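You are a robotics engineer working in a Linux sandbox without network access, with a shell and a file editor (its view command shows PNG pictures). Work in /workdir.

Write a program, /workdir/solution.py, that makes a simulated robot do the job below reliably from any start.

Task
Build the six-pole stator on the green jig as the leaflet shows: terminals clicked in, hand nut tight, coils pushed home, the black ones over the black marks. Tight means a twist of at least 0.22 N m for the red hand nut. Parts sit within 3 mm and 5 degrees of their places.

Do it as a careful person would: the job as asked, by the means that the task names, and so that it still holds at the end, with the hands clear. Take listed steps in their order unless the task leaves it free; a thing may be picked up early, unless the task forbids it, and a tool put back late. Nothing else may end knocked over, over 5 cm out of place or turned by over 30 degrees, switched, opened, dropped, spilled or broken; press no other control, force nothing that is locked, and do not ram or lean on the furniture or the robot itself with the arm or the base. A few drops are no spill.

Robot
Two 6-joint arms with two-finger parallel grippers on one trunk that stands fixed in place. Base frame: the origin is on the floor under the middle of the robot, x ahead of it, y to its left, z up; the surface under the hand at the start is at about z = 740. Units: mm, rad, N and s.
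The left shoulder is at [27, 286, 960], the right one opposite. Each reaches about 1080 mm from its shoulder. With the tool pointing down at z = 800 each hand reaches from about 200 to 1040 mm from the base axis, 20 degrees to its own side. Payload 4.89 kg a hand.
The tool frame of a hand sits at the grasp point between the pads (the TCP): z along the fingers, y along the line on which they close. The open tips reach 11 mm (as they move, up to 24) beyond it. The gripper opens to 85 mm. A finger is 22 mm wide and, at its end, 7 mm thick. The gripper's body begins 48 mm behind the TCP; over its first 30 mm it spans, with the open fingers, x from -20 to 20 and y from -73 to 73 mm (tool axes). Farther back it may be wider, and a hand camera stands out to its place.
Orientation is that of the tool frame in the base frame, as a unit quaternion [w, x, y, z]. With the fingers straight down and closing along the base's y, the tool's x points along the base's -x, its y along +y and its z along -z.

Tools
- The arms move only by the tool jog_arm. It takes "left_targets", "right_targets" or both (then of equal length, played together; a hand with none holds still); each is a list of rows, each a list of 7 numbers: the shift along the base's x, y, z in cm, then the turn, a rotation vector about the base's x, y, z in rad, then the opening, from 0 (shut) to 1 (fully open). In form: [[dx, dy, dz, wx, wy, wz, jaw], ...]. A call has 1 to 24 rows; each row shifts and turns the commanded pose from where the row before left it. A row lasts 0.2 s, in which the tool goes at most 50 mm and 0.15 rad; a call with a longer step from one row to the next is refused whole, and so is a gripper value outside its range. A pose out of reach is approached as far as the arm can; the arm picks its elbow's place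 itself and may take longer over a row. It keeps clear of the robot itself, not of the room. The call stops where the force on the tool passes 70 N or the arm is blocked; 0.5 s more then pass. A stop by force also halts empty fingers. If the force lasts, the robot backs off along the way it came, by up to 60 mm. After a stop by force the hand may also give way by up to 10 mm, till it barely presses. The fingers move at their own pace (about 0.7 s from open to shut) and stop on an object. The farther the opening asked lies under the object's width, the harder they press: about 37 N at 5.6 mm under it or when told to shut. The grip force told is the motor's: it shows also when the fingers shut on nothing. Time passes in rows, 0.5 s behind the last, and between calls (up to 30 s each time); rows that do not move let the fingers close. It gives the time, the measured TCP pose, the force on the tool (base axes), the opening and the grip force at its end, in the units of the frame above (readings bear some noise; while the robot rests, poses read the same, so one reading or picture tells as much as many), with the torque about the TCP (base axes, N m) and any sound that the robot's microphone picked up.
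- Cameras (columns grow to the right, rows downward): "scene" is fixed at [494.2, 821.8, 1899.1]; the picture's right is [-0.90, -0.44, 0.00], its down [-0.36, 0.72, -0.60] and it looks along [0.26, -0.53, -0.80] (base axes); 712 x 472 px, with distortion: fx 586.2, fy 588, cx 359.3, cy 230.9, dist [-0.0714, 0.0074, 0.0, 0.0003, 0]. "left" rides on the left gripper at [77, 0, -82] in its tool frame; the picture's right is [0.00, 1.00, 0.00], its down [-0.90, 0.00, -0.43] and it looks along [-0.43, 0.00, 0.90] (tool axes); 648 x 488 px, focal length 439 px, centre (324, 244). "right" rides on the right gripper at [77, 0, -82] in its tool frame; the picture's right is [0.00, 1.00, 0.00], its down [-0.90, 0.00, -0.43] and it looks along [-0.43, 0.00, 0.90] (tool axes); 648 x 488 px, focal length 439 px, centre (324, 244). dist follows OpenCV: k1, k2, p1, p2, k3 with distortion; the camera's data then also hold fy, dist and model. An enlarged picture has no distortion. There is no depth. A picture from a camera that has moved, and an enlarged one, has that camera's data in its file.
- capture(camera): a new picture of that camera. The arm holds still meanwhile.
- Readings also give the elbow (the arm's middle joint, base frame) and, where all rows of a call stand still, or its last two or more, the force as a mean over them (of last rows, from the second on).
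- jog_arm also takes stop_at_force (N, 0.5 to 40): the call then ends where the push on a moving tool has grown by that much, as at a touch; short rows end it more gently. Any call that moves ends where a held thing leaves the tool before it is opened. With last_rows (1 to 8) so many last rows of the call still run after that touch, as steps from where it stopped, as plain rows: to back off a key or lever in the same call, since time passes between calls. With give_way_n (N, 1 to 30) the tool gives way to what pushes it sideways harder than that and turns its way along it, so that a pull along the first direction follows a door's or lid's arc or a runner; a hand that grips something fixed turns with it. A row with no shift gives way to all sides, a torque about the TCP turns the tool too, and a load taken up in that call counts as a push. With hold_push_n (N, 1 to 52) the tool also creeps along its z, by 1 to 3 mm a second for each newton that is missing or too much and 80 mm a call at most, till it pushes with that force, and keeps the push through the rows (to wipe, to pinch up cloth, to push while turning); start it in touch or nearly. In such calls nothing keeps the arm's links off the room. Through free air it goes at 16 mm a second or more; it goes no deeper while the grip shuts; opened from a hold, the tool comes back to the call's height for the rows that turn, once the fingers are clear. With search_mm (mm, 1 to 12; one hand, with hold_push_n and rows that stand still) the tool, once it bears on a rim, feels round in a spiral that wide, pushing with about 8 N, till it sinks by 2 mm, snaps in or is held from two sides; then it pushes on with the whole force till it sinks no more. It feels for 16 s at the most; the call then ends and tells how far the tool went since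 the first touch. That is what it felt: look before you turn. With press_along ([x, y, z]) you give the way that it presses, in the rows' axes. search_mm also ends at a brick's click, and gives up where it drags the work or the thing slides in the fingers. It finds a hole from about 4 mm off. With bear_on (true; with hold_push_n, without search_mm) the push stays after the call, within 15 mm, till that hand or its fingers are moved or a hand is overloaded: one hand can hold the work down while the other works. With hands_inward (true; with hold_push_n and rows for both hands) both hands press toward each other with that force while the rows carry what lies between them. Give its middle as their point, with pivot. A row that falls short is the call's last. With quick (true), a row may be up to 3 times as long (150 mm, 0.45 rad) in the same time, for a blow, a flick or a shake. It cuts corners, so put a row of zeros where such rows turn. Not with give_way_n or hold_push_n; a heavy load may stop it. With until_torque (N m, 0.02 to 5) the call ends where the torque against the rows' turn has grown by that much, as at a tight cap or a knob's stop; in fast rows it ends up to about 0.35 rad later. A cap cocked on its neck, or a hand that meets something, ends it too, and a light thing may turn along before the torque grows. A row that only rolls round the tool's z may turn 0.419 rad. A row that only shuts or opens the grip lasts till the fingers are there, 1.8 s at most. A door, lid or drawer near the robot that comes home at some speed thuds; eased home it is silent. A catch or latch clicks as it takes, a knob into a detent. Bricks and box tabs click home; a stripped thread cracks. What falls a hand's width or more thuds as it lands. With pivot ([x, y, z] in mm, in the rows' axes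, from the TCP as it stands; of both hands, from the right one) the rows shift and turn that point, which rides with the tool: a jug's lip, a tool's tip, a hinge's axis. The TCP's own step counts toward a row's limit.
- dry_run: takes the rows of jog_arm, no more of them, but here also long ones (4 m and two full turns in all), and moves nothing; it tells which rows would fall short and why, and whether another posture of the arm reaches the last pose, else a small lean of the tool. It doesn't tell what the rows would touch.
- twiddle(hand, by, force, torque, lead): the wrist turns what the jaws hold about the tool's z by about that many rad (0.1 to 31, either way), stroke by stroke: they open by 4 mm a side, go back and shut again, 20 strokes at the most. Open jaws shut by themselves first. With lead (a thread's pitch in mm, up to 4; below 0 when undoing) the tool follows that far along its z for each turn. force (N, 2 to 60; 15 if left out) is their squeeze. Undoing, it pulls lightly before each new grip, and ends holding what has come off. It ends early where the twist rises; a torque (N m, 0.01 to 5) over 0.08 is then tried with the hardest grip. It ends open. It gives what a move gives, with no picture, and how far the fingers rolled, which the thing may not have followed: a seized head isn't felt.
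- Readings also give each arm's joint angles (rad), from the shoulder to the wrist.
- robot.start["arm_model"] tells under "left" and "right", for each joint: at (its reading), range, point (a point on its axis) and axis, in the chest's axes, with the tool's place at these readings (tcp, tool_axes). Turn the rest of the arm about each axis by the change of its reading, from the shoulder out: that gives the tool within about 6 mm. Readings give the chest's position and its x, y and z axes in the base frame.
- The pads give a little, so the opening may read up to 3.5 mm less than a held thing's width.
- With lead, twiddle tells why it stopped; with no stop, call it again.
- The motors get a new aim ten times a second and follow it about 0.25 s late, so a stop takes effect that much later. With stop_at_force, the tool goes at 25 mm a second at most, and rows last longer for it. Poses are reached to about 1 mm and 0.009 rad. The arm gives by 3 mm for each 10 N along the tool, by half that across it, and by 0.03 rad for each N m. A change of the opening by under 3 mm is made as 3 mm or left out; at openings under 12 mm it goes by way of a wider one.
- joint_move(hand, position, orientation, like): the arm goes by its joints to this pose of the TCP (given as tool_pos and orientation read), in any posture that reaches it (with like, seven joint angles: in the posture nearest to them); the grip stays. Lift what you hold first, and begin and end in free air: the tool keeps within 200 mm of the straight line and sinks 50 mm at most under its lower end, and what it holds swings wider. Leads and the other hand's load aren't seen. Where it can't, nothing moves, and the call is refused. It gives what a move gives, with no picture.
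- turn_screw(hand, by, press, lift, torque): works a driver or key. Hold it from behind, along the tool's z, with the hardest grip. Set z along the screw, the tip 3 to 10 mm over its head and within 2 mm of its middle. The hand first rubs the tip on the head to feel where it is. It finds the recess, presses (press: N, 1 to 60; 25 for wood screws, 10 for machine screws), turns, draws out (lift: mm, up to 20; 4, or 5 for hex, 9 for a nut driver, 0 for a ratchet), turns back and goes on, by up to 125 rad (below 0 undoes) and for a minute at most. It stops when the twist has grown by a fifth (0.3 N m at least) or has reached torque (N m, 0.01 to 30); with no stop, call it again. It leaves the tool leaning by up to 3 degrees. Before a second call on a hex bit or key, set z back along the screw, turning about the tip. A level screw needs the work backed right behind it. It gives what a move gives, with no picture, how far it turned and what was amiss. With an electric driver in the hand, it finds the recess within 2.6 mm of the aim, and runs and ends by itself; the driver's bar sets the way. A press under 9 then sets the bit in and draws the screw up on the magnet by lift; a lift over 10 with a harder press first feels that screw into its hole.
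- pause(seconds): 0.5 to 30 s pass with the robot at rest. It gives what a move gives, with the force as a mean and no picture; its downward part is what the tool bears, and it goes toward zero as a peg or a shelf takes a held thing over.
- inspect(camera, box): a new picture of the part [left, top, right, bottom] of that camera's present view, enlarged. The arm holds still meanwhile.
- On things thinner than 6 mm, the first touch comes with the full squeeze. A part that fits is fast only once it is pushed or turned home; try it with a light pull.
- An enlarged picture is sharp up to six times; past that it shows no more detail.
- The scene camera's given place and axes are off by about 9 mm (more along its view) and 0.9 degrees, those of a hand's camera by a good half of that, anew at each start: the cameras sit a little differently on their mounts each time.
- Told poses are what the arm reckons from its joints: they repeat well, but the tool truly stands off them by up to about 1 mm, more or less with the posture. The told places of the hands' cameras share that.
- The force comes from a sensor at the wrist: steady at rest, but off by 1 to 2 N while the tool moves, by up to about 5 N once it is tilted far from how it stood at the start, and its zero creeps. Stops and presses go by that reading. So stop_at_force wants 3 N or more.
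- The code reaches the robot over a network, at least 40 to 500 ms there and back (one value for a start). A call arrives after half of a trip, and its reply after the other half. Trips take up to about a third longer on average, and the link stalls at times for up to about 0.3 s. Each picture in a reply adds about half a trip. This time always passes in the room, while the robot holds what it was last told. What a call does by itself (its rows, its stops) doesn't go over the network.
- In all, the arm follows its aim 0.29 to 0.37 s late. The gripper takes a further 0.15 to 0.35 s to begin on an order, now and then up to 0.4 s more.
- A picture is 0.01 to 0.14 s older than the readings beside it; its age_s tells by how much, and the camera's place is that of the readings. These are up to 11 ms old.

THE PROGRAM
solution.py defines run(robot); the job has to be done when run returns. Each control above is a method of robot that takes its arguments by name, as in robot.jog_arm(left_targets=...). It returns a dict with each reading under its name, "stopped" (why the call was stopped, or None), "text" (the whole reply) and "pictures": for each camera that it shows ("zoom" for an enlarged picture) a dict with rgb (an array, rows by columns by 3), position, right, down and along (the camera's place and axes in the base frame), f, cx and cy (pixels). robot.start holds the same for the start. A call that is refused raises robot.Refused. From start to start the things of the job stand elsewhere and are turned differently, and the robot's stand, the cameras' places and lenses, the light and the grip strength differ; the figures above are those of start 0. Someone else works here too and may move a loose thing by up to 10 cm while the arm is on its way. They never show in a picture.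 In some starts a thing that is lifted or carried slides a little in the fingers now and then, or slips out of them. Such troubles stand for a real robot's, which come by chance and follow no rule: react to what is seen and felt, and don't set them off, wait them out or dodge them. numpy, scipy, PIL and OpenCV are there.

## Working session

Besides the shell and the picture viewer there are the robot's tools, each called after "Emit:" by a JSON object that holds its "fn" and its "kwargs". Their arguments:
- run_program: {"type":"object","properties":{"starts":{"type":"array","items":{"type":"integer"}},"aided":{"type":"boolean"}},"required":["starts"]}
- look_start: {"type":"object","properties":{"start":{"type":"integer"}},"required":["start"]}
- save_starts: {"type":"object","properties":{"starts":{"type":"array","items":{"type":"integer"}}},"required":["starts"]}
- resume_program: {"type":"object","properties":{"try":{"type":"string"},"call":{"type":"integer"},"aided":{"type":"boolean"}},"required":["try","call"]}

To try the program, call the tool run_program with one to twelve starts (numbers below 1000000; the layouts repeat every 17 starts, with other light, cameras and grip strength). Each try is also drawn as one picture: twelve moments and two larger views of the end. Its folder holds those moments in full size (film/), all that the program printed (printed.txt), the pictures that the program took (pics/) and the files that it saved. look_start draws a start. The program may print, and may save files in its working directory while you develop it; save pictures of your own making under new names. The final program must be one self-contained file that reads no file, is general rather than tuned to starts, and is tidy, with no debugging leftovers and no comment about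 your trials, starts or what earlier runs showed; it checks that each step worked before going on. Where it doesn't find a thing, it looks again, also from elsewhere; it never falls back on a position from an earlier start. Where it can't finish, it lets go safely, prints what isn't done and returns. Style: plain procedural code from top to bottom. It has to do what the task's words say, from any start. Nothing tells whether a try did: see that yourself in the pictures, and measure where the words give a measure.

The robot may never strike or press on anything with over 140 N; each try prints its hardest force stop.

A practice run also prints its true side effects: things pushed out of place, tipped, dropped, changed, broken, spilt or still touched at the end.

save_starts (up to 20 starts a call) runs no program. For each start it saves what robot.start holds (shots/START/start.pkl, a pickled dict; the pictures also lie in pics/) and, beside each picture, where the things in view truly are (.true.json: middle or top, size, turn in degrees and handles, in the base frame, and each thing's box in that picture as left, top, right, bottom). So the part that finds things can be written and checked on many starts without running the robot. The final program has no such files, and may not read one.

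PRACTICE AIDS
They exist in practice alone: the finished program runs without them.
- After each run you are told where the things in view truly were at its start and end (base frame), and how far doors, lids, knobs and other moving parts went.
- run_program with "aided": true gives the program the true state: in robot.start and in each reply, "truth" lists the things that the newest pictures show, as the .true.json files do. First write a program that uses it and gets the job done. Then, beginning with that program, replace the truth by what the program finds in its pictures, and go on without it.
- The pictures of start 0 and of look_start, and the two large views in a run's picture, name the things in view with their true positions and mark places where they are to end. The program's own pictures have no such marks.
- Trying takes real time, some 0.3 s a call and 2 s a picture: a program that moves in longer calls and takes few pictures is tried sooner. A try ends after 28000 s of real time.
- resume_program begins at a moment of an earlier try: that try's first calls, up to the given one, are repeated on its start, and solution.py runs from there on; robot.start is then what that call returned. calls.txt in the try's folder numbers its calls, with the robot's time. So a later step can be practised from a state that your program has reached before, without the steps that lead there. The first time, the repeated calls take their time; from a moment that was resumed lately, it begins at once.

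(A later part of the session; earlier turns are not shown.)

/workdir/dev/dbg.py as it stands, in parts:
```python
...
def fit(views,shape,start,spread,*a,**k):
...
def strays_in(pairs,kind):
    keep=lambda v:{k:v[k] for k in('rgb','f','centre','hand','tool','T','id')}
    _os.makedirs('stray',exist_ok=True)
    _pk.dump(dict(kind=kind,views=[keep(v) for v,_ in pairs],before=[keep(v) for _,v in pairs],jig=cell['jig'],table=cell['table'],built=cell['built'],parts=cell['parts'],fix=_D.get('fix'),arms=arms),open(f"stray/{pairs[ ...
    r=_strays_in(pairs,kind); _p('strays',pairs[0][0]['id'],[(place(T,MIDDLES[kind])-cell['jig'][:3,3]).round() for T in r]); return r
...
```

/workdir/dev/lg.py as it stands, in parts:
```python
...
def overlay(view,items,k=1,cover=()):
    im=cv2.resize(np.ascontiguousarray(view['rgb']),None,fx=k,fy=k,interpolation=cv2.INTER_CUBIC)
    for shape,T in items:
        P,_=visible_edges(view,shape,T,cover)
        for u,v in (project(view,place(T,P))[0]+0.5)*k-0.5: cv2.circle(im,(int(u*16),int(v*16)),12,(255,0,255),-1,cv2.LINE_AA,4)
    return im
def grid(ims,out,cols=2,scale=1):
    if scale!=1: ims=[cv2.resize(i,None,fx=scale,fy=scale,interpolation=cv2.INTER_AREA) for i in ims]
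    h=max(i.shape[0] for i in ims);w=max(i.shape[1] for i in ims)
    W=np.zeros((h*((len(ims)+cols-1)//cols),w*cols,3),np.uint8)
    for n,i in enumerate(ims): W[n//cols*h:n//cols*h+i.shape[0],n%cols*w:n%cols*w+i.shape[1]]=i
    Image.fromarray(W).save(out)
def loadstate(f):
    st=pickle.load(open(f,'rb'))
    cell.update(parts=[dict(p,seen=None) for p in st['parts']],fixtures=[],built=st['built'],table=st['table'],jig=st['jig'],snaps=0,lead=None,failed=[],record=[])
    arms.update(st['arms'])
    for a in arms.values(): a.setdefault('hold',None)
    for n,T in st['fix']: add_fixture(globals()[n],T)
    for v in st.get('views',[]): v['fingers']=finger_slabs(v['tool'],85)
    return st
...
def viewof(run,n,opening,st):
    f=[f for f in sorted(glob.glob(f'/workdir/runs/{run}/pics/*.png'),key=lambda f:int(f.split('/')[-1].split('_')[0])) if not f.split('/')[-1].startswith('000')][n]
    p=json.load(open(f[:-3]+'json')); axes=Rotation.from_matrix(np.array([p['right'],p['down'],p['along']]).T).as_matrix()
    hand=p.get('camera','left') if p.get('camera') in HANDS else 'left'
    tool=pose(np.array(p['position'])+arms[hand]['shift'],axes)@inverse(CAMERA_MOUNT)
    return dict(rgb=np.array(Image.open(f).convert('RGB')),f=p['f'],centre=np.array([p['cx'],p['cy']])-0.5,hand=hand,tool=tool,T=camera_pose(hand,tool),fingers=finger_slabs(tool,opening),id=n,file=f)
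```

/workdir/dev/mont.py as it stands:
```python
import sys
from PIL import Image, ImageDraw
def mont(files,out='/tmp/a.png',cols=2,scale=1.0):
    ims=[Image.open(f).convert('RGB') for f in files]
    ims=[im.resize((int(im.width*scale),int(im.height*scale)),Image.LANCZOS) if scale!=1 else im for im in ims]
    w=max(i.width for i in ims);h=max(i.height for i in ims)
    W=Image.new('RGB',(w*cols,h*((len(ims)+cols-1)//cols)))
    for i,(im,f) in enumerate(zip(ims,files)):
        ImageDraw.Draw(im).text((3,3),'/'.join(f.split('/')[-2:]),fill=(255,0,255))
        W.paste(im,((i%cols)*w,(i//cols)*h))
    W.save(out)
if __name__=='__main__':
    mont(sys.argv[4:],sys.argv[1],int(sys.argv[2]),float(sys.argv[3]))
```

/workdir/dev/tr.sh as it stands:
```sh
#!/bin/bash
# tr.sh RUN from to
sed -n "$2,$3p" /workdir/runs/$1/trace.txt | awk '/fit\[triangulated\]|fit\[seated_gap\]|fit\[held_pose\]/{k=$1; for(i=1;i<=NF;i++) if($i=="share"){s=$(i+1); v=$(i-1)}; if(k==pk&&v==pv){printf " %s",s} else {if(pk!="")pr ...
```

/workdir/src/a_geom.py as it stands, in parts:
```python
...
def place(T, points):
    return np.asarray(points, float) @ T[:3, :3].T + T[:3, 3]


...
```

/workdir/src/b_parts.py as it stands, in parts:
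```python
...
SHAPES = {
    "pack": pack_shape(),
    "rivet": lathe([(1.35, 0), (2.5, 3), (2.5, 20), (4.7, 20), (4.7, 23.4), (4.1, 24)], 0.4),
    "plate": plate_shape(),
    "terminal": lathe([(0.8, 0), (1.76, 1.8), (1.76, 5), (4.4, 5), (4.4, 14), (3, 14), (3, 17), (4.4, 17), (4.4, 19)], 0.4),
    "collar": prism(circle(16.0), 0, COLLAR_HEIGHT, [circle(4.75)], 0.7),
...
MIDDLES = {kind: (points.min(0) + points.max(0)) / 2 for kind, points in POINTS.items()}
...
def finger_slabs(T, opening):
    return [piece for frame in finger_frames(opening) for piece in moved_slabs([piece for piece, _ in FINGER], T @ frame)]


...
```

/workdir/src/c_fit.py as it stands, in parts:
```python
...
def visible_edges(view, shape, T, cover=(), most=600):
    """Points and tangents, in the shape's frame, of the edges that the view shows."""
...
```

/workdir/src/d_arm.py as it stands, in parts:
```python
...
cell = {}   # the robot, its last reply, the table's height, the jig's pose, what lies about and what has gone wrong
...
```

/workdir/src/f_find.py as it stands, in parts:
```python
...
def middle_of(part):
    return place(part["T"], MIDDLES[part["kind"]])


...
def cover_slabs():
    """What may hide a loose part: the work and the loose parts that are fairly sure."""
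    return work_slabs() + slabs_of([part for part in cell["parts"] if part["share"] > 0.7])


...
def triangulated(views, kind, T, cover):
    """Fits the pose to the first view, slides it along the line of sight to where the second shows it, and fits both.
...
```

```bash
cd /workdir && python3 dev/sum.py runs/016_start*/ | grep -v "stops so far"
```

```text
== runs/016_start0/ The stator is built.
 L244 [5:rivet] ! plan <rivet [923.5 128.  752.9] up[-0. -0.  1.] s1.00 rise0.52> rel [103.  27. -28.] build pl/0186.pkl
 L366 [7:terminal] < pick_up False cpu0
 L367 [7:terminal] > search terminal [ 705.73 -142.4   745.28] t=637.8 call=256
 L639 [10:collar] ! plan <collar [848.   -6.3 750.9] up[-0. -0.  1.] s1.00 rise-0.18> rel [  27. -107.  -30.] build pl/0399.pkl
 L853 [14:copper coil] ! plan <copper coil [715.6  68.7 755.4] up[-0.  0.  1.] s1.00 rise0.39> rel [-105.  -32.  -26.] build pl/0531.
== runs/016_start1/ The stator is built.
 L126 [2:pack] #117 jog_arm left pos[640.2, 184.1, 802.5] open 45.6 row 7 left: the held thing left the tool
 L129 [2:pack] < pick_up False cpu0
 L130 [2:pack] > search pack [640.45 183.2  782.57] t=304.2 call=120
 L159 [2:pack] < pick_up False cpu0
 L160 [2:pack] > search pack [628.9  181.73 759.74] t=348.3 call=133
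 L249 [4:rivet] ! plan <rivet [714.1 -85.4 753.4] up[0. 0. 1.] s1.00 rise0.25> rel [ 44. -83. -28.] build pl/0192.pkl
 L302 [5:rivet] ! plan <rivet [622.2 -85.3 753.4] up[0. 0. 1.] s1.00 rise0.09> rel [-48. -83. -28.] build pl/0216.pkl
 L730 [12:black coil] < pick_up False cpu0
 L731 [12:black coil] > search black coil [ 514.43 -231.38  755.89] t=1294.2 call=460
 L905 [15:copper coil] #565 jog_arm right pos[770.6, -104.6, 889.3] open 0.0 row 10 right: the held thing left the tool
 L908 [15:copper coil] < slide_in False cpu0
 L909 [15:copper coil] > search copper coil [ 770.98 -106.59  870.37] t=1570.1 call=566
 L1000 [16:copper coil] < seated_gap (1.12, 0.01) cpu0
== runs/016_start12/ Not done: terminal, collar, nut, black coil, black coil, copper coil, copper coil, copper coil, copper coil
 L204 [4:rivet] ! plan <rivet [851.   24.3 752.8] up[-0.  0.  1.] s1.00 rise-0.36> rel [ 82. -75. -28.] build pl/0160.pkl
 L343 [7:terminal] #242 jog_arm left pos[747.4, 75.2, 855.5] open 0.0 row 11 left: the held thing left the tool
 L345 [7:terminal] < hand_over False cpu0
 L346 [7:terminal] > search terminal [746.49  71.97 835.55] t=549.5 call=243
 L367 [7:terminal] < stray_on_work <terminal [793.2  93.5 790.8] up[0.48 0.   0.88] s1.00 rise0.00> cpu28
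 L386 [7:terminal] < best_nudge None cpu19
 L387 [7:terminal] ! plan <terminal [793.2  93.5 790.8] up[0.48 0.   0.88] s1.00 rise0.00> rel [24. -6. 10.] None pl/0254.pkl
 L540 [8:terminal] < seated_gap (1.21, 0.00) cpu0
 L578 [9:terminal] < best_nudge None cpu11
 L579 [9:terminal] ! plan <terminal [791.6  94.3 791.6] up[ 0.5  -0.    0.86] s1.00 rise0.00> rel [23. -5. 11.] None pl/0346.pkl
 L603 [9:terminal] < best_nudge None cpu11
 L604 [9:terminal] ! plan <terminal [792.   94.8 789.9] up[0.46 0.   0.89] s1.00 rise0.00> rel [23. -4.  9.] None pl/0351.pkl
 L610 [9:terminal] < examine None cpu5
 L611 [9:terminal] > search terminal t=888.5 call=356
 L614 [9:terminal] < stray_on_work None cpu1
 L616 [9:terminal] < examine None cpu2
 L618 [9:terminal] < examine None cpu2
 L619 [9:terminal] < search None cpu46
 L620 [9:terminal] < do_step False cpu101
== runs/016_start2/ The stator is built.
 L247 [5:rivet] ! plan <rivet [825.7   3.  752.3] up[-0. -0.  1.] s1.00 rise0.07> rel [107. -48. -28.] build pl/0187.pkl
 L339 [7:terminal] < pick_up False cpu0
 L340 [7:terminal] > search terminal [ 630.8  -351.88  744.68] t=571.6 call=241
 L429 [8:terminal] ! plan <terminal [836.9  39.3 744.7] up[ 1. -0. -0.] s1.00 rise0.04> rel [118. -11. -36.] build pl/0287.pkl
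 L498 [9:terminal] ! plan <terminal [739.5 144.3 744.7] up[ 1.  0. -0.] s1.00 rise0.56> rel [ 21.  94. -36.] shift pl/0328.pkl
 L636 [10:collar] < examine None cpu7
 L687 [11:nut] ! plan <nut [667.8 -50.6 750.8] up[0. 0. 1.] s1.00 rise0.26> rel [ -51. -101.  -30.] build pl/0416.pkl
 L929 [16:copper coil] ! plan <copper coil [603.4  29.9 754.8] up[-0. -0.  1.] s1.00 rise0.08> rel [-115.  -21.  -26.] build pl/0562.
== runs/016_start3/ The stator is built.
 L243 [5:rivet] ! plan <rivet [776.9 -18.8 753.2] up[-0.  0.  1.] s1.00 rise0.09> rel [108. -20. -28.] build pl/0184.pkl
== runs/016_start4/ The stator is built.
 L89 [1:pack] #94 jog_arm left pos[692.5, 223.7, 889.7] open 53.6 row 4 left: the held thing left the tool
 L92 [1:pack] < slide_in False cpu0
 L93 [1:pack] > search pack [692.82 222.78 869.8 ] t=220.8 call=95
 L193 [3:rivet] ! plan <rivet [636.2 106.1 753.2] up[-0. -0.  1.] s1.00 rise-0.19> rel [-85.  57. -28.] build pl/0154.pkl
 L565 [9:terminal] ! plan <terminal [722.1 -59.7 745.6] up[ 1. -0.  0.] s1.00 rise-0.09> rel [   1. -109.  -36.] build pl/0348.pk
 L989 [17:copper coil] #599 jog_arm right pos[772.8, -15.9, 888.6] open 0.0 row 9 right: the held thing left the tool
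 L992 [17:copper coil] < slide_in False cpu0
 L993 [17:copper coil] > search copper coil [773.82 -16.33 869.17] t=1517.4 call=600
 L1003 [17:copper coil] < stray_on_work <copper coil [833.    4.2 754.7] up[0. 1. 0.] s1.00 rise-0.39> cpu45
== runs/016_start5/ The stator is built.
 L203 [4:rivet] ! plan <rivet [830.1 127.  752.9] up[-0.  0.  1.] s1.00 rise0.08> rel [109. -24. -28.] build pl/0159.pkl
 L438 [8:terminal] ! plan <terminal [743.   44.6 745.3] up[ 1. -0.  0.] s1.00 rise0.39> rel [  22. -107.  -36.] build pl/0288.pkl
== runs/016_start6/ The stator is built.
 L332 [7:terminal] ! plan <terminal [877.8   3.4 745.4] up[ 1. -0.  0.] s1.00 rise-0.28> rel [107.   4. -36.] shift pl/0238.pkl
 L448 [8:terminal] < pick_up False cpu0
 L449 [8:terminal] > search terminal [854.07 -83.34 758.93] t=769.5 call=301
 L460 [8:terminal] < stray_on_work <terminal [860.3 -95.4 746.8] up[ 0.99  0.   -0.15] s1.00 rise-0.09> cpu18
 L634 [9:terminal] > search terminal [600.69 -55.5  755.54] t=998.5 call=380
 L1000 [15:copper coil] #595 jog_arm right pos[843.2, -80.4, 889.5] open 0.0 row 11 right: the held thing left the tool
 L1003 [15:copper coil] < slide_in False cpu0
 L1004 [15:copper coil] > search copper coil [843.29 -80.3  870.15] t=1719.8 call=596
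 L1014 [15:copper coil] < stray_on_work <copper coil [ 740.1 -139.2  754.5] up[-0. -1.  0.] s1.00 rise-0.04> cpu38
 L1122 [16:copper coil] < seated_gap (1.11, 0.00) cpu0
```

```bash
cd /workdir && dev/tr.sh 016_start12 330 392 200; ls runs/016_start12/ov | tail -40 | tr '\n' ' '; ls runs/016_start12/pics | tail -5; ls runs/016_start12/film
```

```text
   fit[triangulated] v98 0.88
 < examine <terminal [899.7 103.1 745.2] up[ 1. -0.  0.] s1.00 rise-0.34> cpu4
 < best_handover (<left w8.8 o21.8 c0.8 tilt0 tool[901.  92. 766.] G[20.6  0.  -1.8]>, <None w8.8 oNone c0.0 tilt45 tool[599. -25. 876.] G[ 0.   0.  35.2]>, <right w8.8 o21.8 c0.2 tilt0 tool[780.  81.
 > pick_up <terminal [899.7 103.1 745.2] up[ 1. -0.  0.] s1.00 rise-0.34> <left w8.8 o21.8 c0.8 tilt0 tool[901.  92. 766.] G[20.6  0.  -1.8]> t=527.4 call=235
  #237 left {} pos[902.1, 91.2, 796.1] F[-0.4, -0.2, 0.4] open 21.4 g0.1  
  #239 left {'sf': 5.0} pos[901.8, 91.6, 764.5] F[-0.4, 0.5, 1.0] open 21.4 g0.1  
  #240 left {} pos[901.8, 91.6, 764.5] F[-0.3, 0.2, 0.8] open 9.0 g22.1  
  #241 left {'sf': 15.0} pos[901.8, 91.6, 794.5] F[-0.6, 0.3, -0.1] open 9.0 g21.7  
 < pick_up True cpu0
 > hand_over terminal <left w8.8 o21.8 c0.8 tilt0 tool[901.  92. 766.] G[20.6  0.  -1.8]> <None w8.8 oNone c0.0 tilt45 tool[599. -25. 876.] G[ 0.   0.  35.2]> <right w8.8 o21.8 c0.2 tilt0 tool[780.  8
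  #242 left {} pos[747.4, 75.2, 855.5] F[0.2, 0.2, -0.3] open 0.0 g18.0 stop=stopped in row 11 (left hand): the held thing left the tool
  #243 pause right {'seconds': 1.0} pos[432.2, -479.8, 1010.6] F[-0.3, 0.0, 0.3] open 67.9 g0.0  
 < hand_over False cpu0
 > search terminal [746.49  71.97 835.55] t=549.5 call=243
  > stray_on_work terminal t=549.5 call=243
   strays 100 [array([16.,  8., 24.])]
   > examine <terminal [785.5 106.5 805.3] up[0.46 0.89 0.01] s0.00 rise0.00> t=563.2 call=249
   fit[triangulated] v105 0.67 0.68 0.68 0.68 0.44 0.32 0.49 0.66 0.61 0.46 0.65 0.74 0.60 0.35 0.31 0.55
   < examine <terminal [793.2  93.5 790.8] up[0.48 0.   0.88] s1.00 rise0.00> cpu12
  < stray_on_work <terminal [793.2  93.5 790.8] up[0.48 0.   0.88] s1.00 rise0.00> cpu28
 < search <terminal [793.2  93.5 790.8] up[0.48 0.   0.88] s1.00 rise0.00> cpu28
 < best_shift None cpu4
 < best_shift None cpu5
 < best_nudge None cpu19
 ! plan <terminal [793.2  93.5 790.8] up[0.48 0.   0.88] s1.00 rise0.00> rel [24. -6. 10.] None pl/0254.pkl
 > examine <terminal [849.  -56.5 749.8] up[ 1. -0.  0.] s0.85 rise0.00> t=587.9 call=254
   fit[triangulated] v108 0.82 0.82 0.82 0.82
077.jpg 078.jpg 080.jpg 081.jpg 082.jpg 087.jpg 088.jpg 090.jpg 091.jpg 092.jpg 097.jpg 098.jpg 104.jpg 105.jpg 107.jpg 108.jpg 110.jpg 111.jpg 112.jpg 113.jpg 114.jpg 115.jpg 116.jpg 121.jpg 122.jpg 124.jpg 125.jpg 126.jpg 127.jpg 128.jpg 129.jpg 130.jpg 135.jpg 136.jpg 138.jpg 139.jpg 141.jpg 142.jpg 158.jpg 161.jpg 493_right.png
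495_right.json
495_right.png
497_right.json
497_right.png
00_0s.png
01_29s.png
02_69s.png
03_92s.png
04_180s.png
05_230s.png
06_322s.png
07_405s.png
08_584s.png
09_730s.png
10_984s.png
11_1078s.png
```

View /workdir/runs/016_start12/film.png

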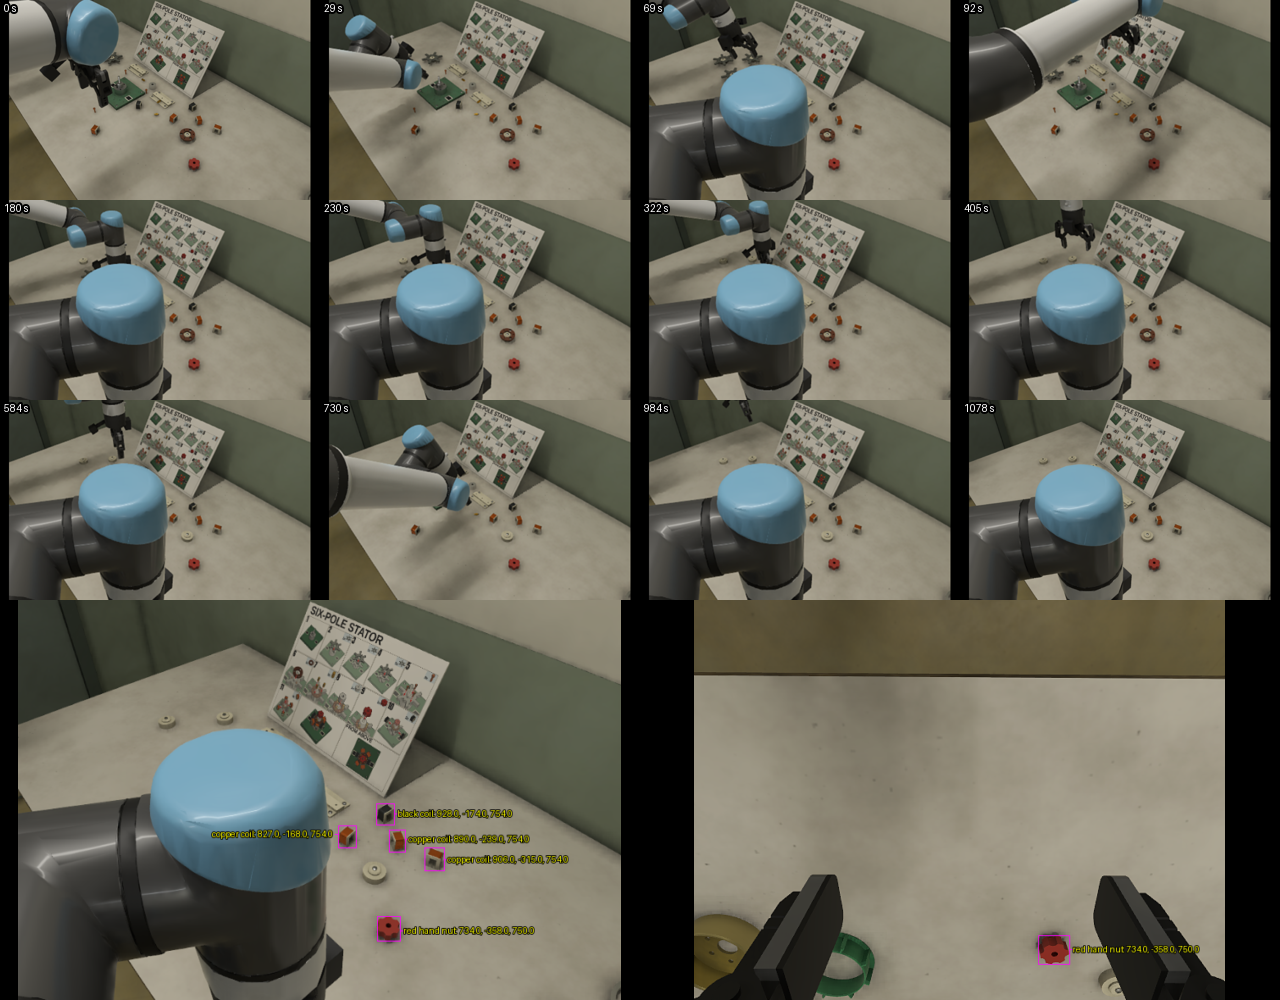

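```bash
cd /workdir && sed -n 240,256p runs/016_start12/calls.txt | cut -c1-120; ls runs/016_start12/pics | grep -E "^(24[3-9]|25[0-5]).*png"; python3 dev/mont.py /tmp/m.png 3 0.75 $(ls runs/016_start12/pics/{245,247,249,251}*.png) runs/016_start12/ov/{104,105}.jpg
```

```text
240 542.9 s jog_arm
241 545.0 s jog_arm
242 548.0 s jog_arm
243 549.5 s pause
244 554.7 s jog_arm
245 554.7 s capture
246 559.0 s jog_arm
247 559.0 s capture
248 563.2 s jog_arm
249 563.3 s capture
250 584.0 s jog_arm
251 584.1 s capture
252 584.8 s inspect
253 587.9 s jog_arm
254 588.0 s inspect
255 621.6 s jog_arm
256 625.9 s jog_arm
243_zoom.png
245_zoom.png
248_zoom.png
253_zoom.png
255_zoom.pngls: cannot access 'runs/016_start12/pics/247*.png': No such file or directory
ls: cannot access 'runs/016_start12/pics/249*.png': No such file or directory
ls: cannot access 'runs/016_start12/pics/251*.png': No such file or directory
```

View /tmp/m.png

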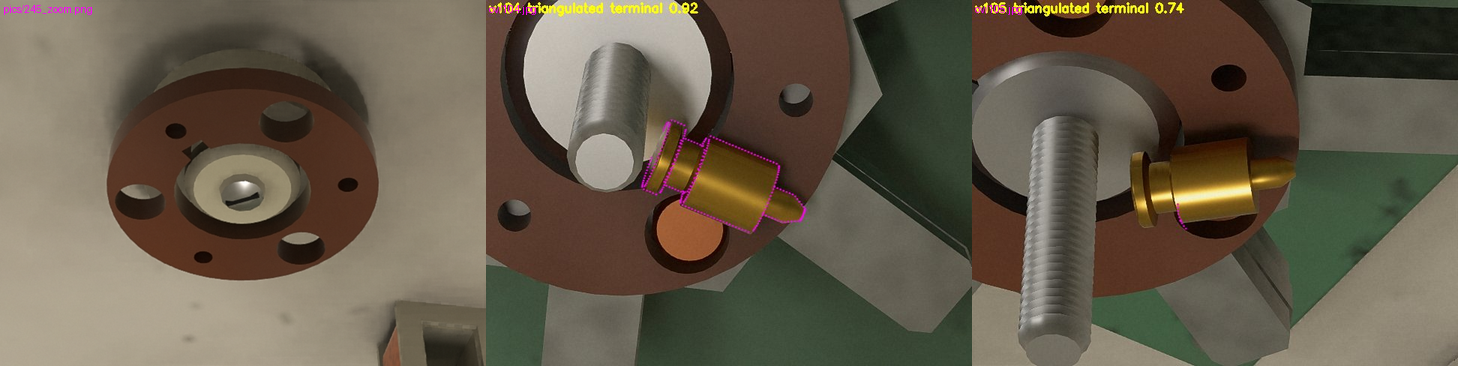

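```bash
cd /workdir && cat dev/lg.py; ls runs/016_start12/pics | grep png | tr '\n' ' ' | cut -c1-2500; cat runs/016_start12/pics/245_zoom.json
```

```text
import sys,pickle,glob,time
sys.path.insert(0,'/workdir')
for f in sorted(glob.glob('/workdir/src/[a-y]_*.py')): exec(open(f).read())
from PIL import Image
def loadlog(s):
    d=pickle.load(open(f'/workdir/runs/00{7 if s<9 else 8}_start{s}/log.pkl','rb'))
    for v in d['survey']:
        v['T']=v['tool']@CAMERA_MOUNT@d['mount'][v['hand']]; v['fingers']=finger_slabs(v['tool'],85)
    d['things']={t['name']:t for t in d['truth']}
    return d
def overlay(view,items,k=1,cover=()):
    im=cv2.resize(np.ascontiguousarray(view['rgb']),None,fx=k,fy=k,interpolation=cv2.INTER_CUBIC)
    for shape,T in items:
        P,_=visible_edges(view,shape,T,cover)
        for u,v in (project(view,place(T,P))[0]+0.5)*k-0.5: cv2.circle(im,(int(u*16),int(v*16)),12,(255,0,255),-1,cv2.LINE_AA,4)
    return im
def grid(ims,out,cols=2,scale=1):
    if scale!=1: ims=[cv2.resize(i,None,fx=scale,fy=scale,interpolation=cv2.INTER_AREA) for i in ims]
    h=max(i.shape[0] for i in ims);w=max(i.shape[1] for i in ims)
    W=np.zeros((h*((len(ims)+cols-1)//cols),w*cols,3),np.uint8)
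    for n,i in enumerate(ims): W[n//cols*h:n//cols*h+i.shape[0],n%cols*w:n%cols*w+i.shape[1]]=i
    Image.fromarray(W).save(out)
def loadstate(f):
    st=pickle.load(open(f,'rb'))
    cell.update(parts=[dict(p,seen=None) for p in st['parts']],fixtures=[],built=st['built'],table=st['table'],jig=st['jig'],snaps=0,lead=None,failed=[],record=[])
    arms.update(st['arms'])
    for a in arms.values(): a.setdefault('hold',None)
    for n,T in st['fix']: add_fixture(globals()[n],T)
    for v in st.get('views',[]): v['fingers']=finger_slabs(v['tool'],85)
    return st
import json
def viewof(run,n,opening,st):
    f=[f for f in sorted(glob.glob(f'/workdir/runs/{run}/pics/*.png'),key=lambda f:int(f.split('/')[-1].split('_')[0])) if not f.split('/')[-1].startswith('000')][n]
    p=json.load(open(f[:-3]+'json')); axes=Rotation.from_matrix(np.array([p['right'],p['down'],p['along']]).T).as_matrix()
    hand=p.get('camera','left') if p.get('camera') in HANDS else 'left'
    tool=pose(np.array(p['position'])+arms[hand]['shift'],axes)@inverse(CAMERA_MOUNT)
    return dict(rgb=np.array(Image.open(f).convert('RGB')),f=p['f'],centre=np.array([p['cx'],p['cy']])-0.5,hand=hand,tool=tool,T=camera_pose(hand,tool),fingers=finger_slabs(tool,opening),id=n,file=f)
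000_left.png 000_right.png 000_scene.png 004_left.png 008_zoom.png 010_zoom.png 013_zoom.png 015_zoom.png 018_zoom.png 020_zoom.png 023_zoom.png 029_zoom.png 031_zoom.png 034_zoom.png 036_zoom.png 039_zoom.png 041_zoom.png 044_zoom.png 047_left.png 049_left.png 052_left.png 054_left.png 058_right.png 061_right.png 063_right.png 065_right.png 070_left.png 073_left.png 075_left.png 078_left.png 079_zoom.png 081_zoom.png 084_zoom.png 090_zoom.png 092_zoom.png 097_zoom.png 099_left.png 102_left.png 104_left.png 106_left.png 107_zoom.png 110_zoom.png 112_zoom.png 118_zoom.png 121_zoom.png 125_zoom.png 128_left.png 130_left.png 132_left.png 135_left.png 136_zoom.png 138_zoom.png 140_zoom.png 146_zoom.png 148_zoom.png 153_zoom.png 155_left.png 157_left.png 160_left.png 162_left.png 163_zoom.png 165_zoom.png 167_zoom.png 173_zoom.png 175_zoom.png 179_zoom.png 182_left.png 184_left.png 186_left.png 188_left.png 189_zoom.png 192_zoom.png 194_zoom.png 199_zoom.png 202_zoom.png 206_zoom.png 208_left.png 210_left.png 213_left.png 215_left.png 216_zoom.png 218_zoom.png 220_zoom.png 226_zoom.png 228_zoom.png 232_zoom.png 234_left.png 237_left.png 239_left.png 242_right.png 243_zoom.png 245_zoom.png 248_zoom.png 253_zoom.png 255_zoom.png 259_zoom.png 264_left.png 266_left.png 268_left.png 270_left.png 271_zoom.png 273_zoom.png 277_zoom.png 284_left.png 286_left.png 288_left.png 291_left.png 292_zoom.png 294_zoom.png 298_right.png 299_zoom.png 301_zoom.png 303_zoom.png 308_zoom.png 313_zoom.png 315_zoom.png 322_zoom.png 324_zoom.png 328_zoom.png 334_zoom.png 336_left.png 338_left.png 340_left.png 343_right.png 344_zoom.png 347_zoom.png 349_zoom.png 354_zoom.png 358_zoom.png 360_zoom.png 369_zoom.png 371_zoom.png 375_zoom.png 380_zoom.png 382_left.png 384_left.png 387_left.png 389_left.png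 390_zoom.png 392_zoom.png 394_left.png 395_zoom.png 397_zoom.png 400_left.png 401_zoom.png 403_zoom.png 405_left.png 407_left.png 409_left.png 411_left.png 413_left.png 415_left.png 417_left.png 421_right.png 423_right.png 425_right.png 427_right.png 430_left.png 432_left.png 434_left.png 436_left.png 437_zoom.png 439_zoom.png 441_left.png 442_zoom.png 444_zoom.png 446_left.png 449_left.png 451_left.png 453_left.png 455_left.png 457_left.png 459_left.png 461_left.png 463_left.png 465_left.png 467_left.png 469_left.png 471_left.png 474_right.png 476_right.png 479_right.png 481_right.png 483_right.png 485_right.png 487_right.png 489_right.png 491_right.png 493_right.png 495_right.png 497_ri
{"position": [652.4, -197.0, 924.5], "right": [0.3809, 0.9246, -0.005], "down": [0.5781, -0.2341, 0.7817], "along": [0.7215, -0.3006, -0.6236], "f": 1522.7, "cx": 292.6, "cy": 416.2, "age_s": 0.017}
```

```bash
cd /workdir && cat > dev/t_ex.py <<'P'
exec(open('/workdir/dev/lg.py').read())
np.set_printoptions(precision=2,suppress=True)
st=loadstate('runs/016_start12/stray/100.pkl')
print(cell['parts'] and [(p['kind'],middle_of(p).round(),round(p['share'],2)) for p in cell['parts']])
V=[viewof('016_start12',n,85,st) for n in (104,105)]
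pairs=list(zip(st['views'],[dict(v,fingers=finger_slabs(v['tool'],85)) for v in st['before']]))
T=strays_in(pairs,'terminal')[0]
print(place(T,MIDDLES['terminal']),T[2,:3])
P,s=triangulated(V,'terminal',T,cover_slabs()); print(place(P,MIDDLES['terminal']),P[2,:3],s)
for v in V: print(fit([v],SHAPES['terminal'],P,(2,2,2,.1,.1,.1),(1.2,.7,.4,.3),cover_slabs())[1], len(visible_edges(v,SHAPES['terminal'],P,cover_slabs())[0]))
grid([overlay(v,[(SHAPES['terminal'],X_)],1,cover_slabs()) for X_ in (T,P) for v in V],'/tmp/m.png')
P
python3 dev/t_ex.py
```

```text
[('copper coil', array([572., -22., 755.]), np.float64(0.89)), ('black coil', array([773., -22., 755.]), np.float64(0.84)), ('copper coil', array([ 905., -315.,  755.]), np.float64(0.85)), ('black coil', array([ 927., -175.,  755.]), np.float64(0.92)), ('terminal', array([ 798., -102.,  745.]), np.float64(0.77)), ('copper coil', array([ 826., -169.,  755.]), np.float64(0.85)), ('copper coil', array([ 889., -240.,  755.]), np.float64(0.83)), ('nut', array([ 732., -358.,  751.]), np.float64(0.89)), ('collar', array([897.,  37., 750.]), np.float64(0.92)), ('terminal', array([849., -57., 750.]), np.float64(0.85))]
[785.52 106.54 805.25] [0.46 0.89 0.01]
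[788.1  105.37 798.06] [ 0.46  0.89 -0.04] 0.6732673267326733
0.7758620689655172 84
0.6666666666666666 111
```

View /tmp/m.png

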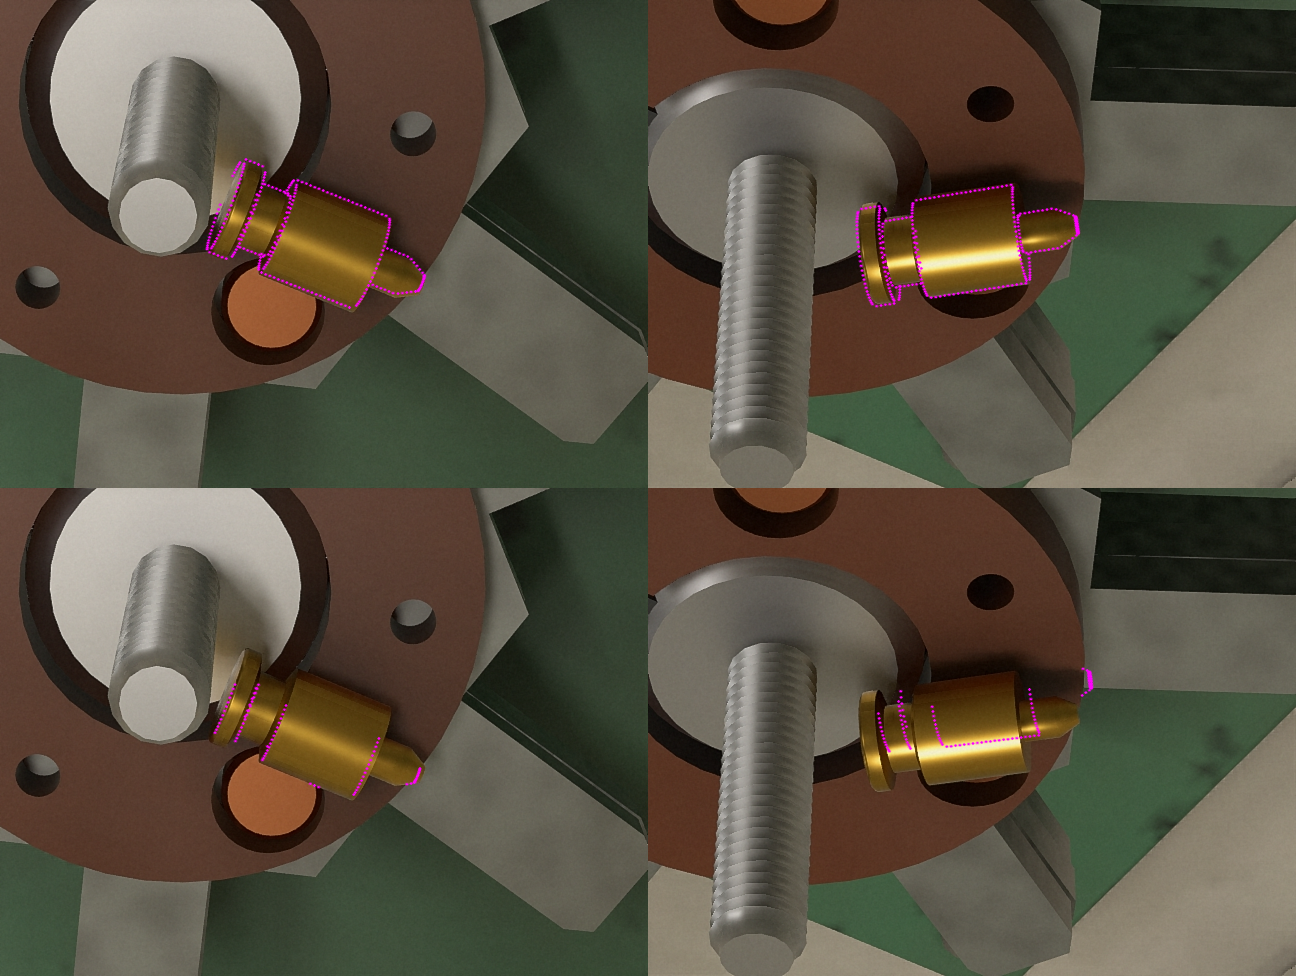

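```bash
cd /workdir && dev/tr.sh 016_start0 358 385 170; echo ----; dev/tr.sh 016_start1 122 175 170; echo ---; dev/tr.sh 016_start1 724 745 170; echo ---; dev/tr.sh 016_start2 332 350 170; echo ---; dev/tr.sh 016_start6 436 475 170; echo ---;  dev/tr.sh 016_start6 600 645 170
```

```text
   fit[triangulated] v103 0.91 0.90
 < examine <terminal [ 705.7 -142.4  745.3] up[1. 0. 0.] s1.00 rise-0.21> cpu4
 < best_handover (<right w8.8 o21.8 c0.2 tilt0 tool[ 711. -153.  766.] G[20.6  0.  -1.8]>, <None w8.8 oNone c0.0 tilt45 tool[651.  25. 876.] G[ 0.   0.  35.2]>, <left w8.
 > pick_up <terminal [ 705.7 -142.4  745.3] up[1. 0. 0.] s1.00 rise-0.21> <right w8.8 o21.8 c0.2 tilt0 tool[ 711. -153.  766.] G[20.6  0.  -1.8]> t=630.5 call=254
 < pick_up False cpu0
 > search terminal [ 705.73 -142.4   745.28] t=637.8 call=256
  > examine <terminal [ 687.2 -228.3  745.3] up[1. 0. 0.] s0.93 rise0.00> t=642.3 call=258
   fit[triangulated] v108 0.92 0.92 0.92 0.92 0.93
  < examine <terminal [ 686.6 -228.6  745.3] up[ 1. -0.  0.] s1.00 rise0.31> cpu3
 < search <terminal [ 686.6 -228.6  745.3] up[ 1. -0.  0.] s1.00 rise0.31> cpu5
 < best_handover (<right w8.8 o21.8 c0.4 tilt0 tool[ 692. -239.  766.] G[20.6  0.  -1.8]>, <None w8.8 oNone c0.0 tilt45 tool[651.  25. 876.] G[ 0.   0.  35.2]>, <left w8.
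 > pick_up <terminal [ 686.6 -228.6  745.3] up[ 1. -0.  0.] s1.00 rise0.31> <right w8.8 o21.8 c0.4 tilt0 tool[ 692. -239.  766.] G[20.6  0.  -1.8]> t=651.0 call=263
  #265 right {} pos[690.0, -239.8, 796.7] F[0.8, -0.9, -0.8] open 22.1 g0.1  
  #267 right {'sf': 5.0} pos[691.4, -239.4, 765.9] F[0.6, -0.7, -0.7] open 22.1 g0.2  
  #268 right {} pos[691.4, -239.4, 765.9] F[0.6, -0.7, -0.9] open 8.8 g36.8  
  #269 right {'sf': 15.0} pos[691.2, -239.3, 796.1] F[0.5, -0.4, -1.3] open 8.8 g36.8  
 < pick_up True cpu0
----
 < best_move (<left w64.6 o77.6 c0.0 tilt0 tool[641. 183. 773.] G[ 0.   0.  17.6]>, <left w64.6 o77.6 c0.8 tilt0 tool[670.  -2. 810.] G[ 0.   0.  17.6]>) cpu0
 > pick_up <pack [641.  182.8 757.7] up[-0.  0.  1.] s1.00 rise-0.36> <left w64.6 o77.6 c0.0 tilt0 tool[641. 183. 773.] G[ 0.   0.  17.6]> t=282.1 call=112
  #115 left {'sf': 5.0} pos[640.3, 184.2, 772.5] F[0.4, 0.4, 0.6] open 78.4 g0.0  
  #116 left {} pos[640.3, 184.2, 772.6] F[0.5, 0.4, 0.5] open 64.8 g28.7  
  #117 left {'sf': 15.0} pos[640.2, 184.1, 802.5] F[0.3, -0.3, -0.3] open 45.6 g2.1 stop=stopped in row 7 (left hand): the held thing left the tool
  #118 pause right {'seconds': 1.0} pos[429.4, -478.0, 1010.7] F[0.1, -0.4, 0.3] open 85.2 g0.0  
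  #119 left {} pos[640.2, 184.1, 802.5] F[0.6, -0.1, -0.3] open 77.5 g0.1  
 < pick_up False cpu0
 > search pack [640.45 183.2  782.57] t=304.2 call=120
  > examine <pack [629.  181.6 757.7] up[0. 0. 1.] s0.64 rise0.00> t=306.5 call=122
   fit[triangulated] v53 0.49 0.49 0.49 0.35 0.49 0.87 0.87 0.87 0.87 0.87 0.87 0.53 0.41 0.49 0.33 0.51 0.40 0.49 0.28
  < examine <pack [628.9 181.7 759.7] up[-0.12  0.28  0.95] s1.00 rise0.00> cpu19
 < search <pack [628.9 181.7 759.7] up[-0.12  0.28  0.95] s1.00 rise0.00> cpu20
 < best_move (<left w64.6 o77.6 c1.3 tilt17 tool[624. 181. 776.] G[ 0.   0.  19.1]>, <left w64.6 o77.6 c0.3 tilt0 tool[670.  -2. 812.] G[ 0.   0.  19.1]>) cpu0
 > pick_up <pack [628.9 181.7 759.7] up[-0.12  0.28  0.95] s1.00 rise0.00> <left w64.6 o77.6 c1.3 tilt17 tool[624. 181. 776.] G[ 0.   0.  19.1]> t=315.2 call=127
  #130 left {'sf': 5.0} pos[623.2, 182.3, 775.1] F[-0.2, 0.1, 0.7] open 78.4 g0.1  
  #131 left {} pos[624.8, 184.2, 777.0] F[2.2, 3.7, 2.9] open 29.2 g28.9  
  #132 left {} pos[624.8, 184.2, 777.0] F[-0.2, -0.2, -0.5] open 77.5 g0.1  
 < pick_up False cpu0
 > search pack [628.9  181.73 759.74] t=348.3 call=133
  > examine <pack [643.9 192.9 757.7] up[ 0. -0.  1.] s0.48 rise0.00> t=363.5 call=139
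   fit[triangulated] v60 0.40 0.90 0.90
  < examine <pack [642.6 194.1 759.9] up[0.3  0.06 0.95] s1.00 rise0.00> cpu10
 < search <pack [642.6 194.1 759.9] up[0.3  0.06 0.95] s1.00 rise0.00> cpu15
 < best_move (<left w64.6 o77.6 c1.3 tilt18 tool[643. 199. 775.] G[ 0.   0.  17.6]>, <left w64.6 o77.6 c0.8 tilt0 tool[670.  -2. 810.] G[ 0.   0.  17.6]>) cpu0
 > pick_up <pack [642.6 194.1 759.9] up[0.3  0.06 0.95] s1.00 rise0.00> <left w64.6 o77.6 c1.3 tilt18 tool[643. 199. 775.] G[ 0.   0.  17.6]> t=374.4 call=144
  #147 left {'sf': 5.0} pos[643.1, 199.2, 774.0] F[0.5, 0.7, 0.6] open 78.4 g0.1  
  #148 left {} pos[643.2, 199.4, 774.2] F[0.4, 0.7, 0.5] open 64.8 g29.1  
  #149 left {'sf': 15.0} pos[643.4, 200.2, 803.5] F[0.2, 0.5, -1.5] open 64.8 g28.8  
 < pick_up True cpu0
---
   fit[triangulated] v176 0.94 0.71
 < examine <black coil [ 514.4 -231.4  755.9] up[-0.  0.  1.] s1.00 rise0.32> cpu3
 < best_move (<left w26.9 o39.9 c0.1 tilt0 tool[ 514. -231.  776.] G[ 0.   0.  19.9]>, <left w26.9 o39.9 c0.2 tilt0 tool[670. -47. 808.] G[ 0.   0.  19.9]>) cpu0
 > pick_up <black coil [ 514.4 -231.4  755.9] up[-0.  0.  1.] s1.00 rise0.32> <left w26.9 o39.9 c0.1 tilt0 tool[ 514. -231.  776.] G[ 0.   0.  19.9]> t=1288.6 call=458
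 < pick_up False cpu0
 > search black coil [ 514.43 -231.38  755.89] t=1294.2 call=460
  > examine <black coil [ 444.9 -215.   755.9] up[-0. -0.  1.] s0.97 rise0.00> t=1302.9 call=463
   fit[triangulated] v181 0.93 0.93 0.93 0.70 0.93
  < examine <black coil [ 444.6 -214.9  755.9] up[0. 0. 1.] s1.00 rise0.21> cpu4
 < search <black coil [ 444.6 -214.9  755.9] up[0. 0. 1.] s1.00 rise0.21> cpu5
 < best_move (<left w26.9 o39.9 c0.1 tilt0 tool[ 445. -215.  776.] G[ 0.   0.  19.9]>, <left w26.9 o39.9 c0.2 tilt0 tool[670. -47. 808.] G[ 0.   0.  19.9]>) cpu0
 > pick_up <black coil [ 444.6 -214.9  755.9] up[0. 0. 1.] s1.00 rise0.21> <left w26.9 o39.9 c0.1 tilt0 tool[ 445. -215.  776.] G[ 0.   0.  19.9]> t=1316.3 call=469
  #472 left {'sf': 5.0} pos[444.7, -214.0, 774.8] F[0.6, 0.5, 0.5] open 40.5 g0.0  
  #473 left {} pos[444.8, -213.9, 774.9] F[0.8, -0.1, 0.5] open 26.9 g28.6  
  #474 left {'sf': 15.0} pos[444.9, -213.7, 806.0] F[1.1, 0.3, -0.9] open 26.9 g29.3  
---
   fit[triangulated] v98 0.47
 < examine <terminal [ 630.8 -351.9  744.7] up[ 1. -0. -0.] s1.00 rise-0.08> cpu4
 < best_handover (<right w8.8 o21.8 c0.1 tilt0 tool[ 642. -350.  765.] G[20.6  0.  -1.8]>, <None w8.8 oNone c0.0 tilt45 tool[549.  25. 875.] G[ 0.   0.  35.2]>, <left w8.
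 > pick_up <terminal [ 630.8 -351.9  744.7] up[ 1. -0. -0.] s1.00 rise-0.08> <right w8.8 o21.8 c0.1 tilt0 tool[ 642. -350.  765.] G[20.6  0.  -1.8]> t=563.9 call=239
 < pick_up False cpu0
 > search terminal [ 630.8  -351.88  744.68] t=571.6 call=241
  > examine <terminal [ 592.1 -428.1  744.7] up[ 1.  0. -0.] s0.62 rise0.00> t=574.5 call=243
   fit[triangulated] v103 0.43 0.88 0.47 0.50 0.45
  < examine <terminal [ 591.1 -429.4  744.7] up[ 1. -0. -0.] s1.00 rise0.41> cpu4
 < search <terminal [ 591.1 -429.4  744.7] up[ 1. -0. -0.] s1.00 rise0.41> cpu5
---
  < best_move (<right w8.8 o21.8 c2.7 tilt36 tool[858. -94. 771.] G[24.5  0.   7.3]>, <right w8.8 o21.8 c3.0 tilt45 tool[593. -60. 771.] G[24.5  0.   7.3]>) cpu2
 < best_shift (<right w8.8 o21.8 c2.7 tilt36 tool[858. -94. 771.] G[24.5  0.   7.3]>, <right w8.8 o21.8 c3.0 tilt45 tool[593. -60. 771.] G[24.5  0.   7.3]>) cpu2
 > pick_up <terminal [858.2 -95.7 746.8] up[ 0.99 -0.   -0.15] s1.00 rise0.30> <right w8.8 o21.8 c2.7 tilt36 tool[858. -94. 771.] G[24.5  0.   7.3]> t=746.9 call=294
  #296 right {} pos[856.4, -95.2, 801.4] F[-0.1, 1.0, 0.3] open 22.0 g0.0  
  #298 right {'sf': 5.0} pos[857.8, -94.9, 770.8] F[-0.6, 0.9, 0.0] open 22.0 g0.0  
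  #299 right {} pos[858.4, -94.8, 774.2] F[-0.8, 1.5, 6.5] open 0.0 g33.3  
  #300 right {} pos[858.3, -95.0, 774.0] F[-0.4, 0.6, -0.5] open 22.0 g0.0  
 < pick_up False cpu0
 > search terminal [854.07 -83.34 758.93] t=769.5 call=301
  > stray_on_work terminal t=769.5 call=301
   #303 right {} pos[429.7, -481.0, 1011.1] F[0.3, 0.9, -0.5] open 22.0 g0.0  
   strays 118 [array([ 90., -94., -34.]), array([ 85., -91., -27.])]
   > examine <terminal [860.6 -95.1 746.9] up[ 0.31 -0.94 -0.15] s0.00 rise0.00> t=793.2 call=310
   fit[triangulated] v123 0.87 0.88 0.50 0.44 0.43
   < examine <terminal [860.3 -95.4 746.8] up[ 0.99  0.   -0.15] s1.00 rise-0.09> cpu5
  < stray_on_work <terminal [860.3 -95.4 746.8] up[ 0.99  0.   -0.15] s1.00 rise-0.09> cpu18
 < search <terminal [860.3 -95.4 746.8] up[ 0.99  0.   -0.15] s1.00 rise-0.09> cpu18
  < best_move (<right w8.8 o21.8 c1.3 tilt7 tool[858. -88. 768.] G[22.   0.  14.4]>, <right w8.8 o21.8 c1.0 tilt15 tool[587. -64. 768.] G[22.   0.  14.4]>) cpu1
 < best_shift (<right w8.8 o21.8 c1.3 tilt7 tool[858. -88. 768.] G[22.   0.  14.4]>, <right w8.8 o21.8 c1.0 tilt15 tool[587. -64. 768.] G[22.   0.  14.4]>) cpu1
 > pick_up <terminal [860.3 -95.4 746.8] up[ 0.99  0.   -0.15] s1.00 rise-0.09> <right w8.8 o21.8 c1.3 tilt7 tool[858. -88. 768.] G[22.   0.  14.4]> t=822.1 call=316
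  #319 right {'sf': 5.0} pos[857.6, -87.2, 766.6] F[-0.1, 0.2, -0.6] open 21.3 g0.1  
  #320 right {} pos[857.3, -87.1, 766.5] F[-1.9, 0.8, -0.6] open 8.7 g44.2  
  #321 right {'sf': 15.0} pos[857.5, -87.6, 796.7] F[-0.2, 0.5, -1.4] open 8.7 g44.2  
 < pick_up True cpu0
 > set_down terminal <right w8.8 o21.8 c1.0 tilt15 tool[587. -64. 768.] G[22.   0.  14.4]> t=840.8 call=321
---
 > examine <terminal [ 988.9 -332.8  745.4] up[ 1. -0.  0.] s0.75 rise0.00> t=948.2 call=366
   fit[triangulated] v142 0.52 0.56 0.52 0.51 0.39 0.33 0.34 0.56 0.29 0.44 0.40
 < examine <terminal [ 984.1 -332.   745.4] up[ 1.  0. -0.] s1.00 rise0.93> cpu9
  < best_move (<right w8.8 o21.8 c1.0 tilt15 tool[ 989. -331.  769.] G[-23.1   0.   14.1]>, <right w8.8 o21.8 c1.0 tilt15 tool[595. -59. 769.] G[-23.1   0.   14.1]>) cpu1
 < best_shift (<right w8.8 o21.8 c1.0 tilt15 tool[ 989. -331.  769.] G[-23.1   0.   14.1]>, <right w8.8 o21.8 c1.0 tilt15 tool[595. -59. 769.] G[-23.1   0.   14.1]>) cpu1
 > pick_up <terminal [ 984.1 -332.   745.4] up[ 1.  0. -0.] s1.00 rise0.93> <right w8.8 o21.8 c1.0 tilt15 tool[ 989. -331.  769.] G[-23.1   0.   14.1]> t=965.7 call=372
  #375 right {'sf': 5.0} pos[988.5, -333.2, 768.8] F[-0.5, 0.7, -0.2] open 22.4 g0.0  
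  #376 right {} pos[988.6, -333.2, 768.9] F[-0.1, 0.8, 0.0] open 8.7 g44.3  
  #377 right {'sf': 15.0} pos[988.6, -332.9, 798.3] F[-0.2, 0.7, -1.5] open 8.7 g44.1  
 < pick_up True cpu0
 > set_down terminal <right w8.8 o21.8 c1.0 tilt15 tool[595. -59. 769.] G[-23.1   0.   14.1]> t=989.0 call=377
   fit[held_pose] v144 0.89 0.89
   held v144 terminal 0.89 slid [ 0.3  0.1 -0.4] [0.1 1.5 0.2]
  < true_grip [-22.85  -0.1   14.48] r[-0.2 73.5 -0.1] cpu0
  #380 right {'sf': 4.0} pos[595.7, -58.6, 774.5] F[-0.3, 1.2, 0.4] open 0.0 g33.4 stop=stopped in row 15 (right hand): the force on the tool changed by as much as was as
 < set_down None cpu0
 > search terminal [600.69 -55.5  755.54] t=998.5 call=380
  > examine <terminal [596.8 -65.  745.4] up[1. 0. 0.] s0.58 rise0.00> t=1001.0 call=382
   fit[triangulated] v148 0.87 0.87 0.37
  < examine <terminal [594.8 -65.4 745.4] up[1. 0. 0.] s1.00 rise0.13> cpu3
 < search <terminal [594.8 -65.4 745.4] up[1. 0. 0.] s1.00 rise0.13> cpu4
 < best_handover (<right w8.8 o21.8 c0.0 tilt0 tool[585. -70. 766.] G[-20.6   0.   -1.8]>, <None w8.8 oNone c0.0 tilt45 tool[601.  25. 876.] G[ 0.   0.  35.2]>, <left w8.
 > pick_up <terminal [594.8 -65.4 745.4] up[1. 0. 0.] s1.00 rise0.13> <right w8.8 o21.8 c0.0 tilt0 tool[585. -70. 766.] G[-20.6   0.   -1.8]> t=1010.2 call=387
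```

```bash
cd /workdir && python3 dev/mont.py /tmp/m.png 3 0.75 runs/016_start6/ov/{141,142,122}.jpg runs/016_start1/ov/{052,053,060}.jpg; grep -n "examine None" -B4 runs/016_start2/trace.txt | head; grep -n "> examine <collar" -A22 runs/016_start2/trace.txt | grep examine
```

```text
632-  fit[triangulated] collar v148 share 0.42 moved [ 0.32 -0.24 -0.67] [-0.2  0.2 -1.3]
633-  fit[triangulated] collar v148 share 0.44 moved [ 0.08 -0.3  -0.6 ] [-0.1  0.8  0.4]
634-  fit[triangulated] collar v148 share 0.31 moved [-0.22  0.68  0.12] [1.4 0.4 1.1]
635-  fit[triangulated] collar v148 share 0.35 moved [-0.12 -0.14  0.12] [-0.1 -0.3 -0.6]
636: < examine None cpu7
624: > examine <collar [ 753.2 -309.2  750.3] up[0. 0. 1.] s0.58 rise0.00> t=895.8 call=379
636- < examine None cpu7
637: > examine <collar [ 690.2 -119.   750.2] up[-0. -0.  1.] s0.56 rise0.00> t=909.2 call=385
642- < examine <collar [ 690.6 -119.3  750.3] up[-0.  0.  1.] s1.00 rise0.03> cpu3
```

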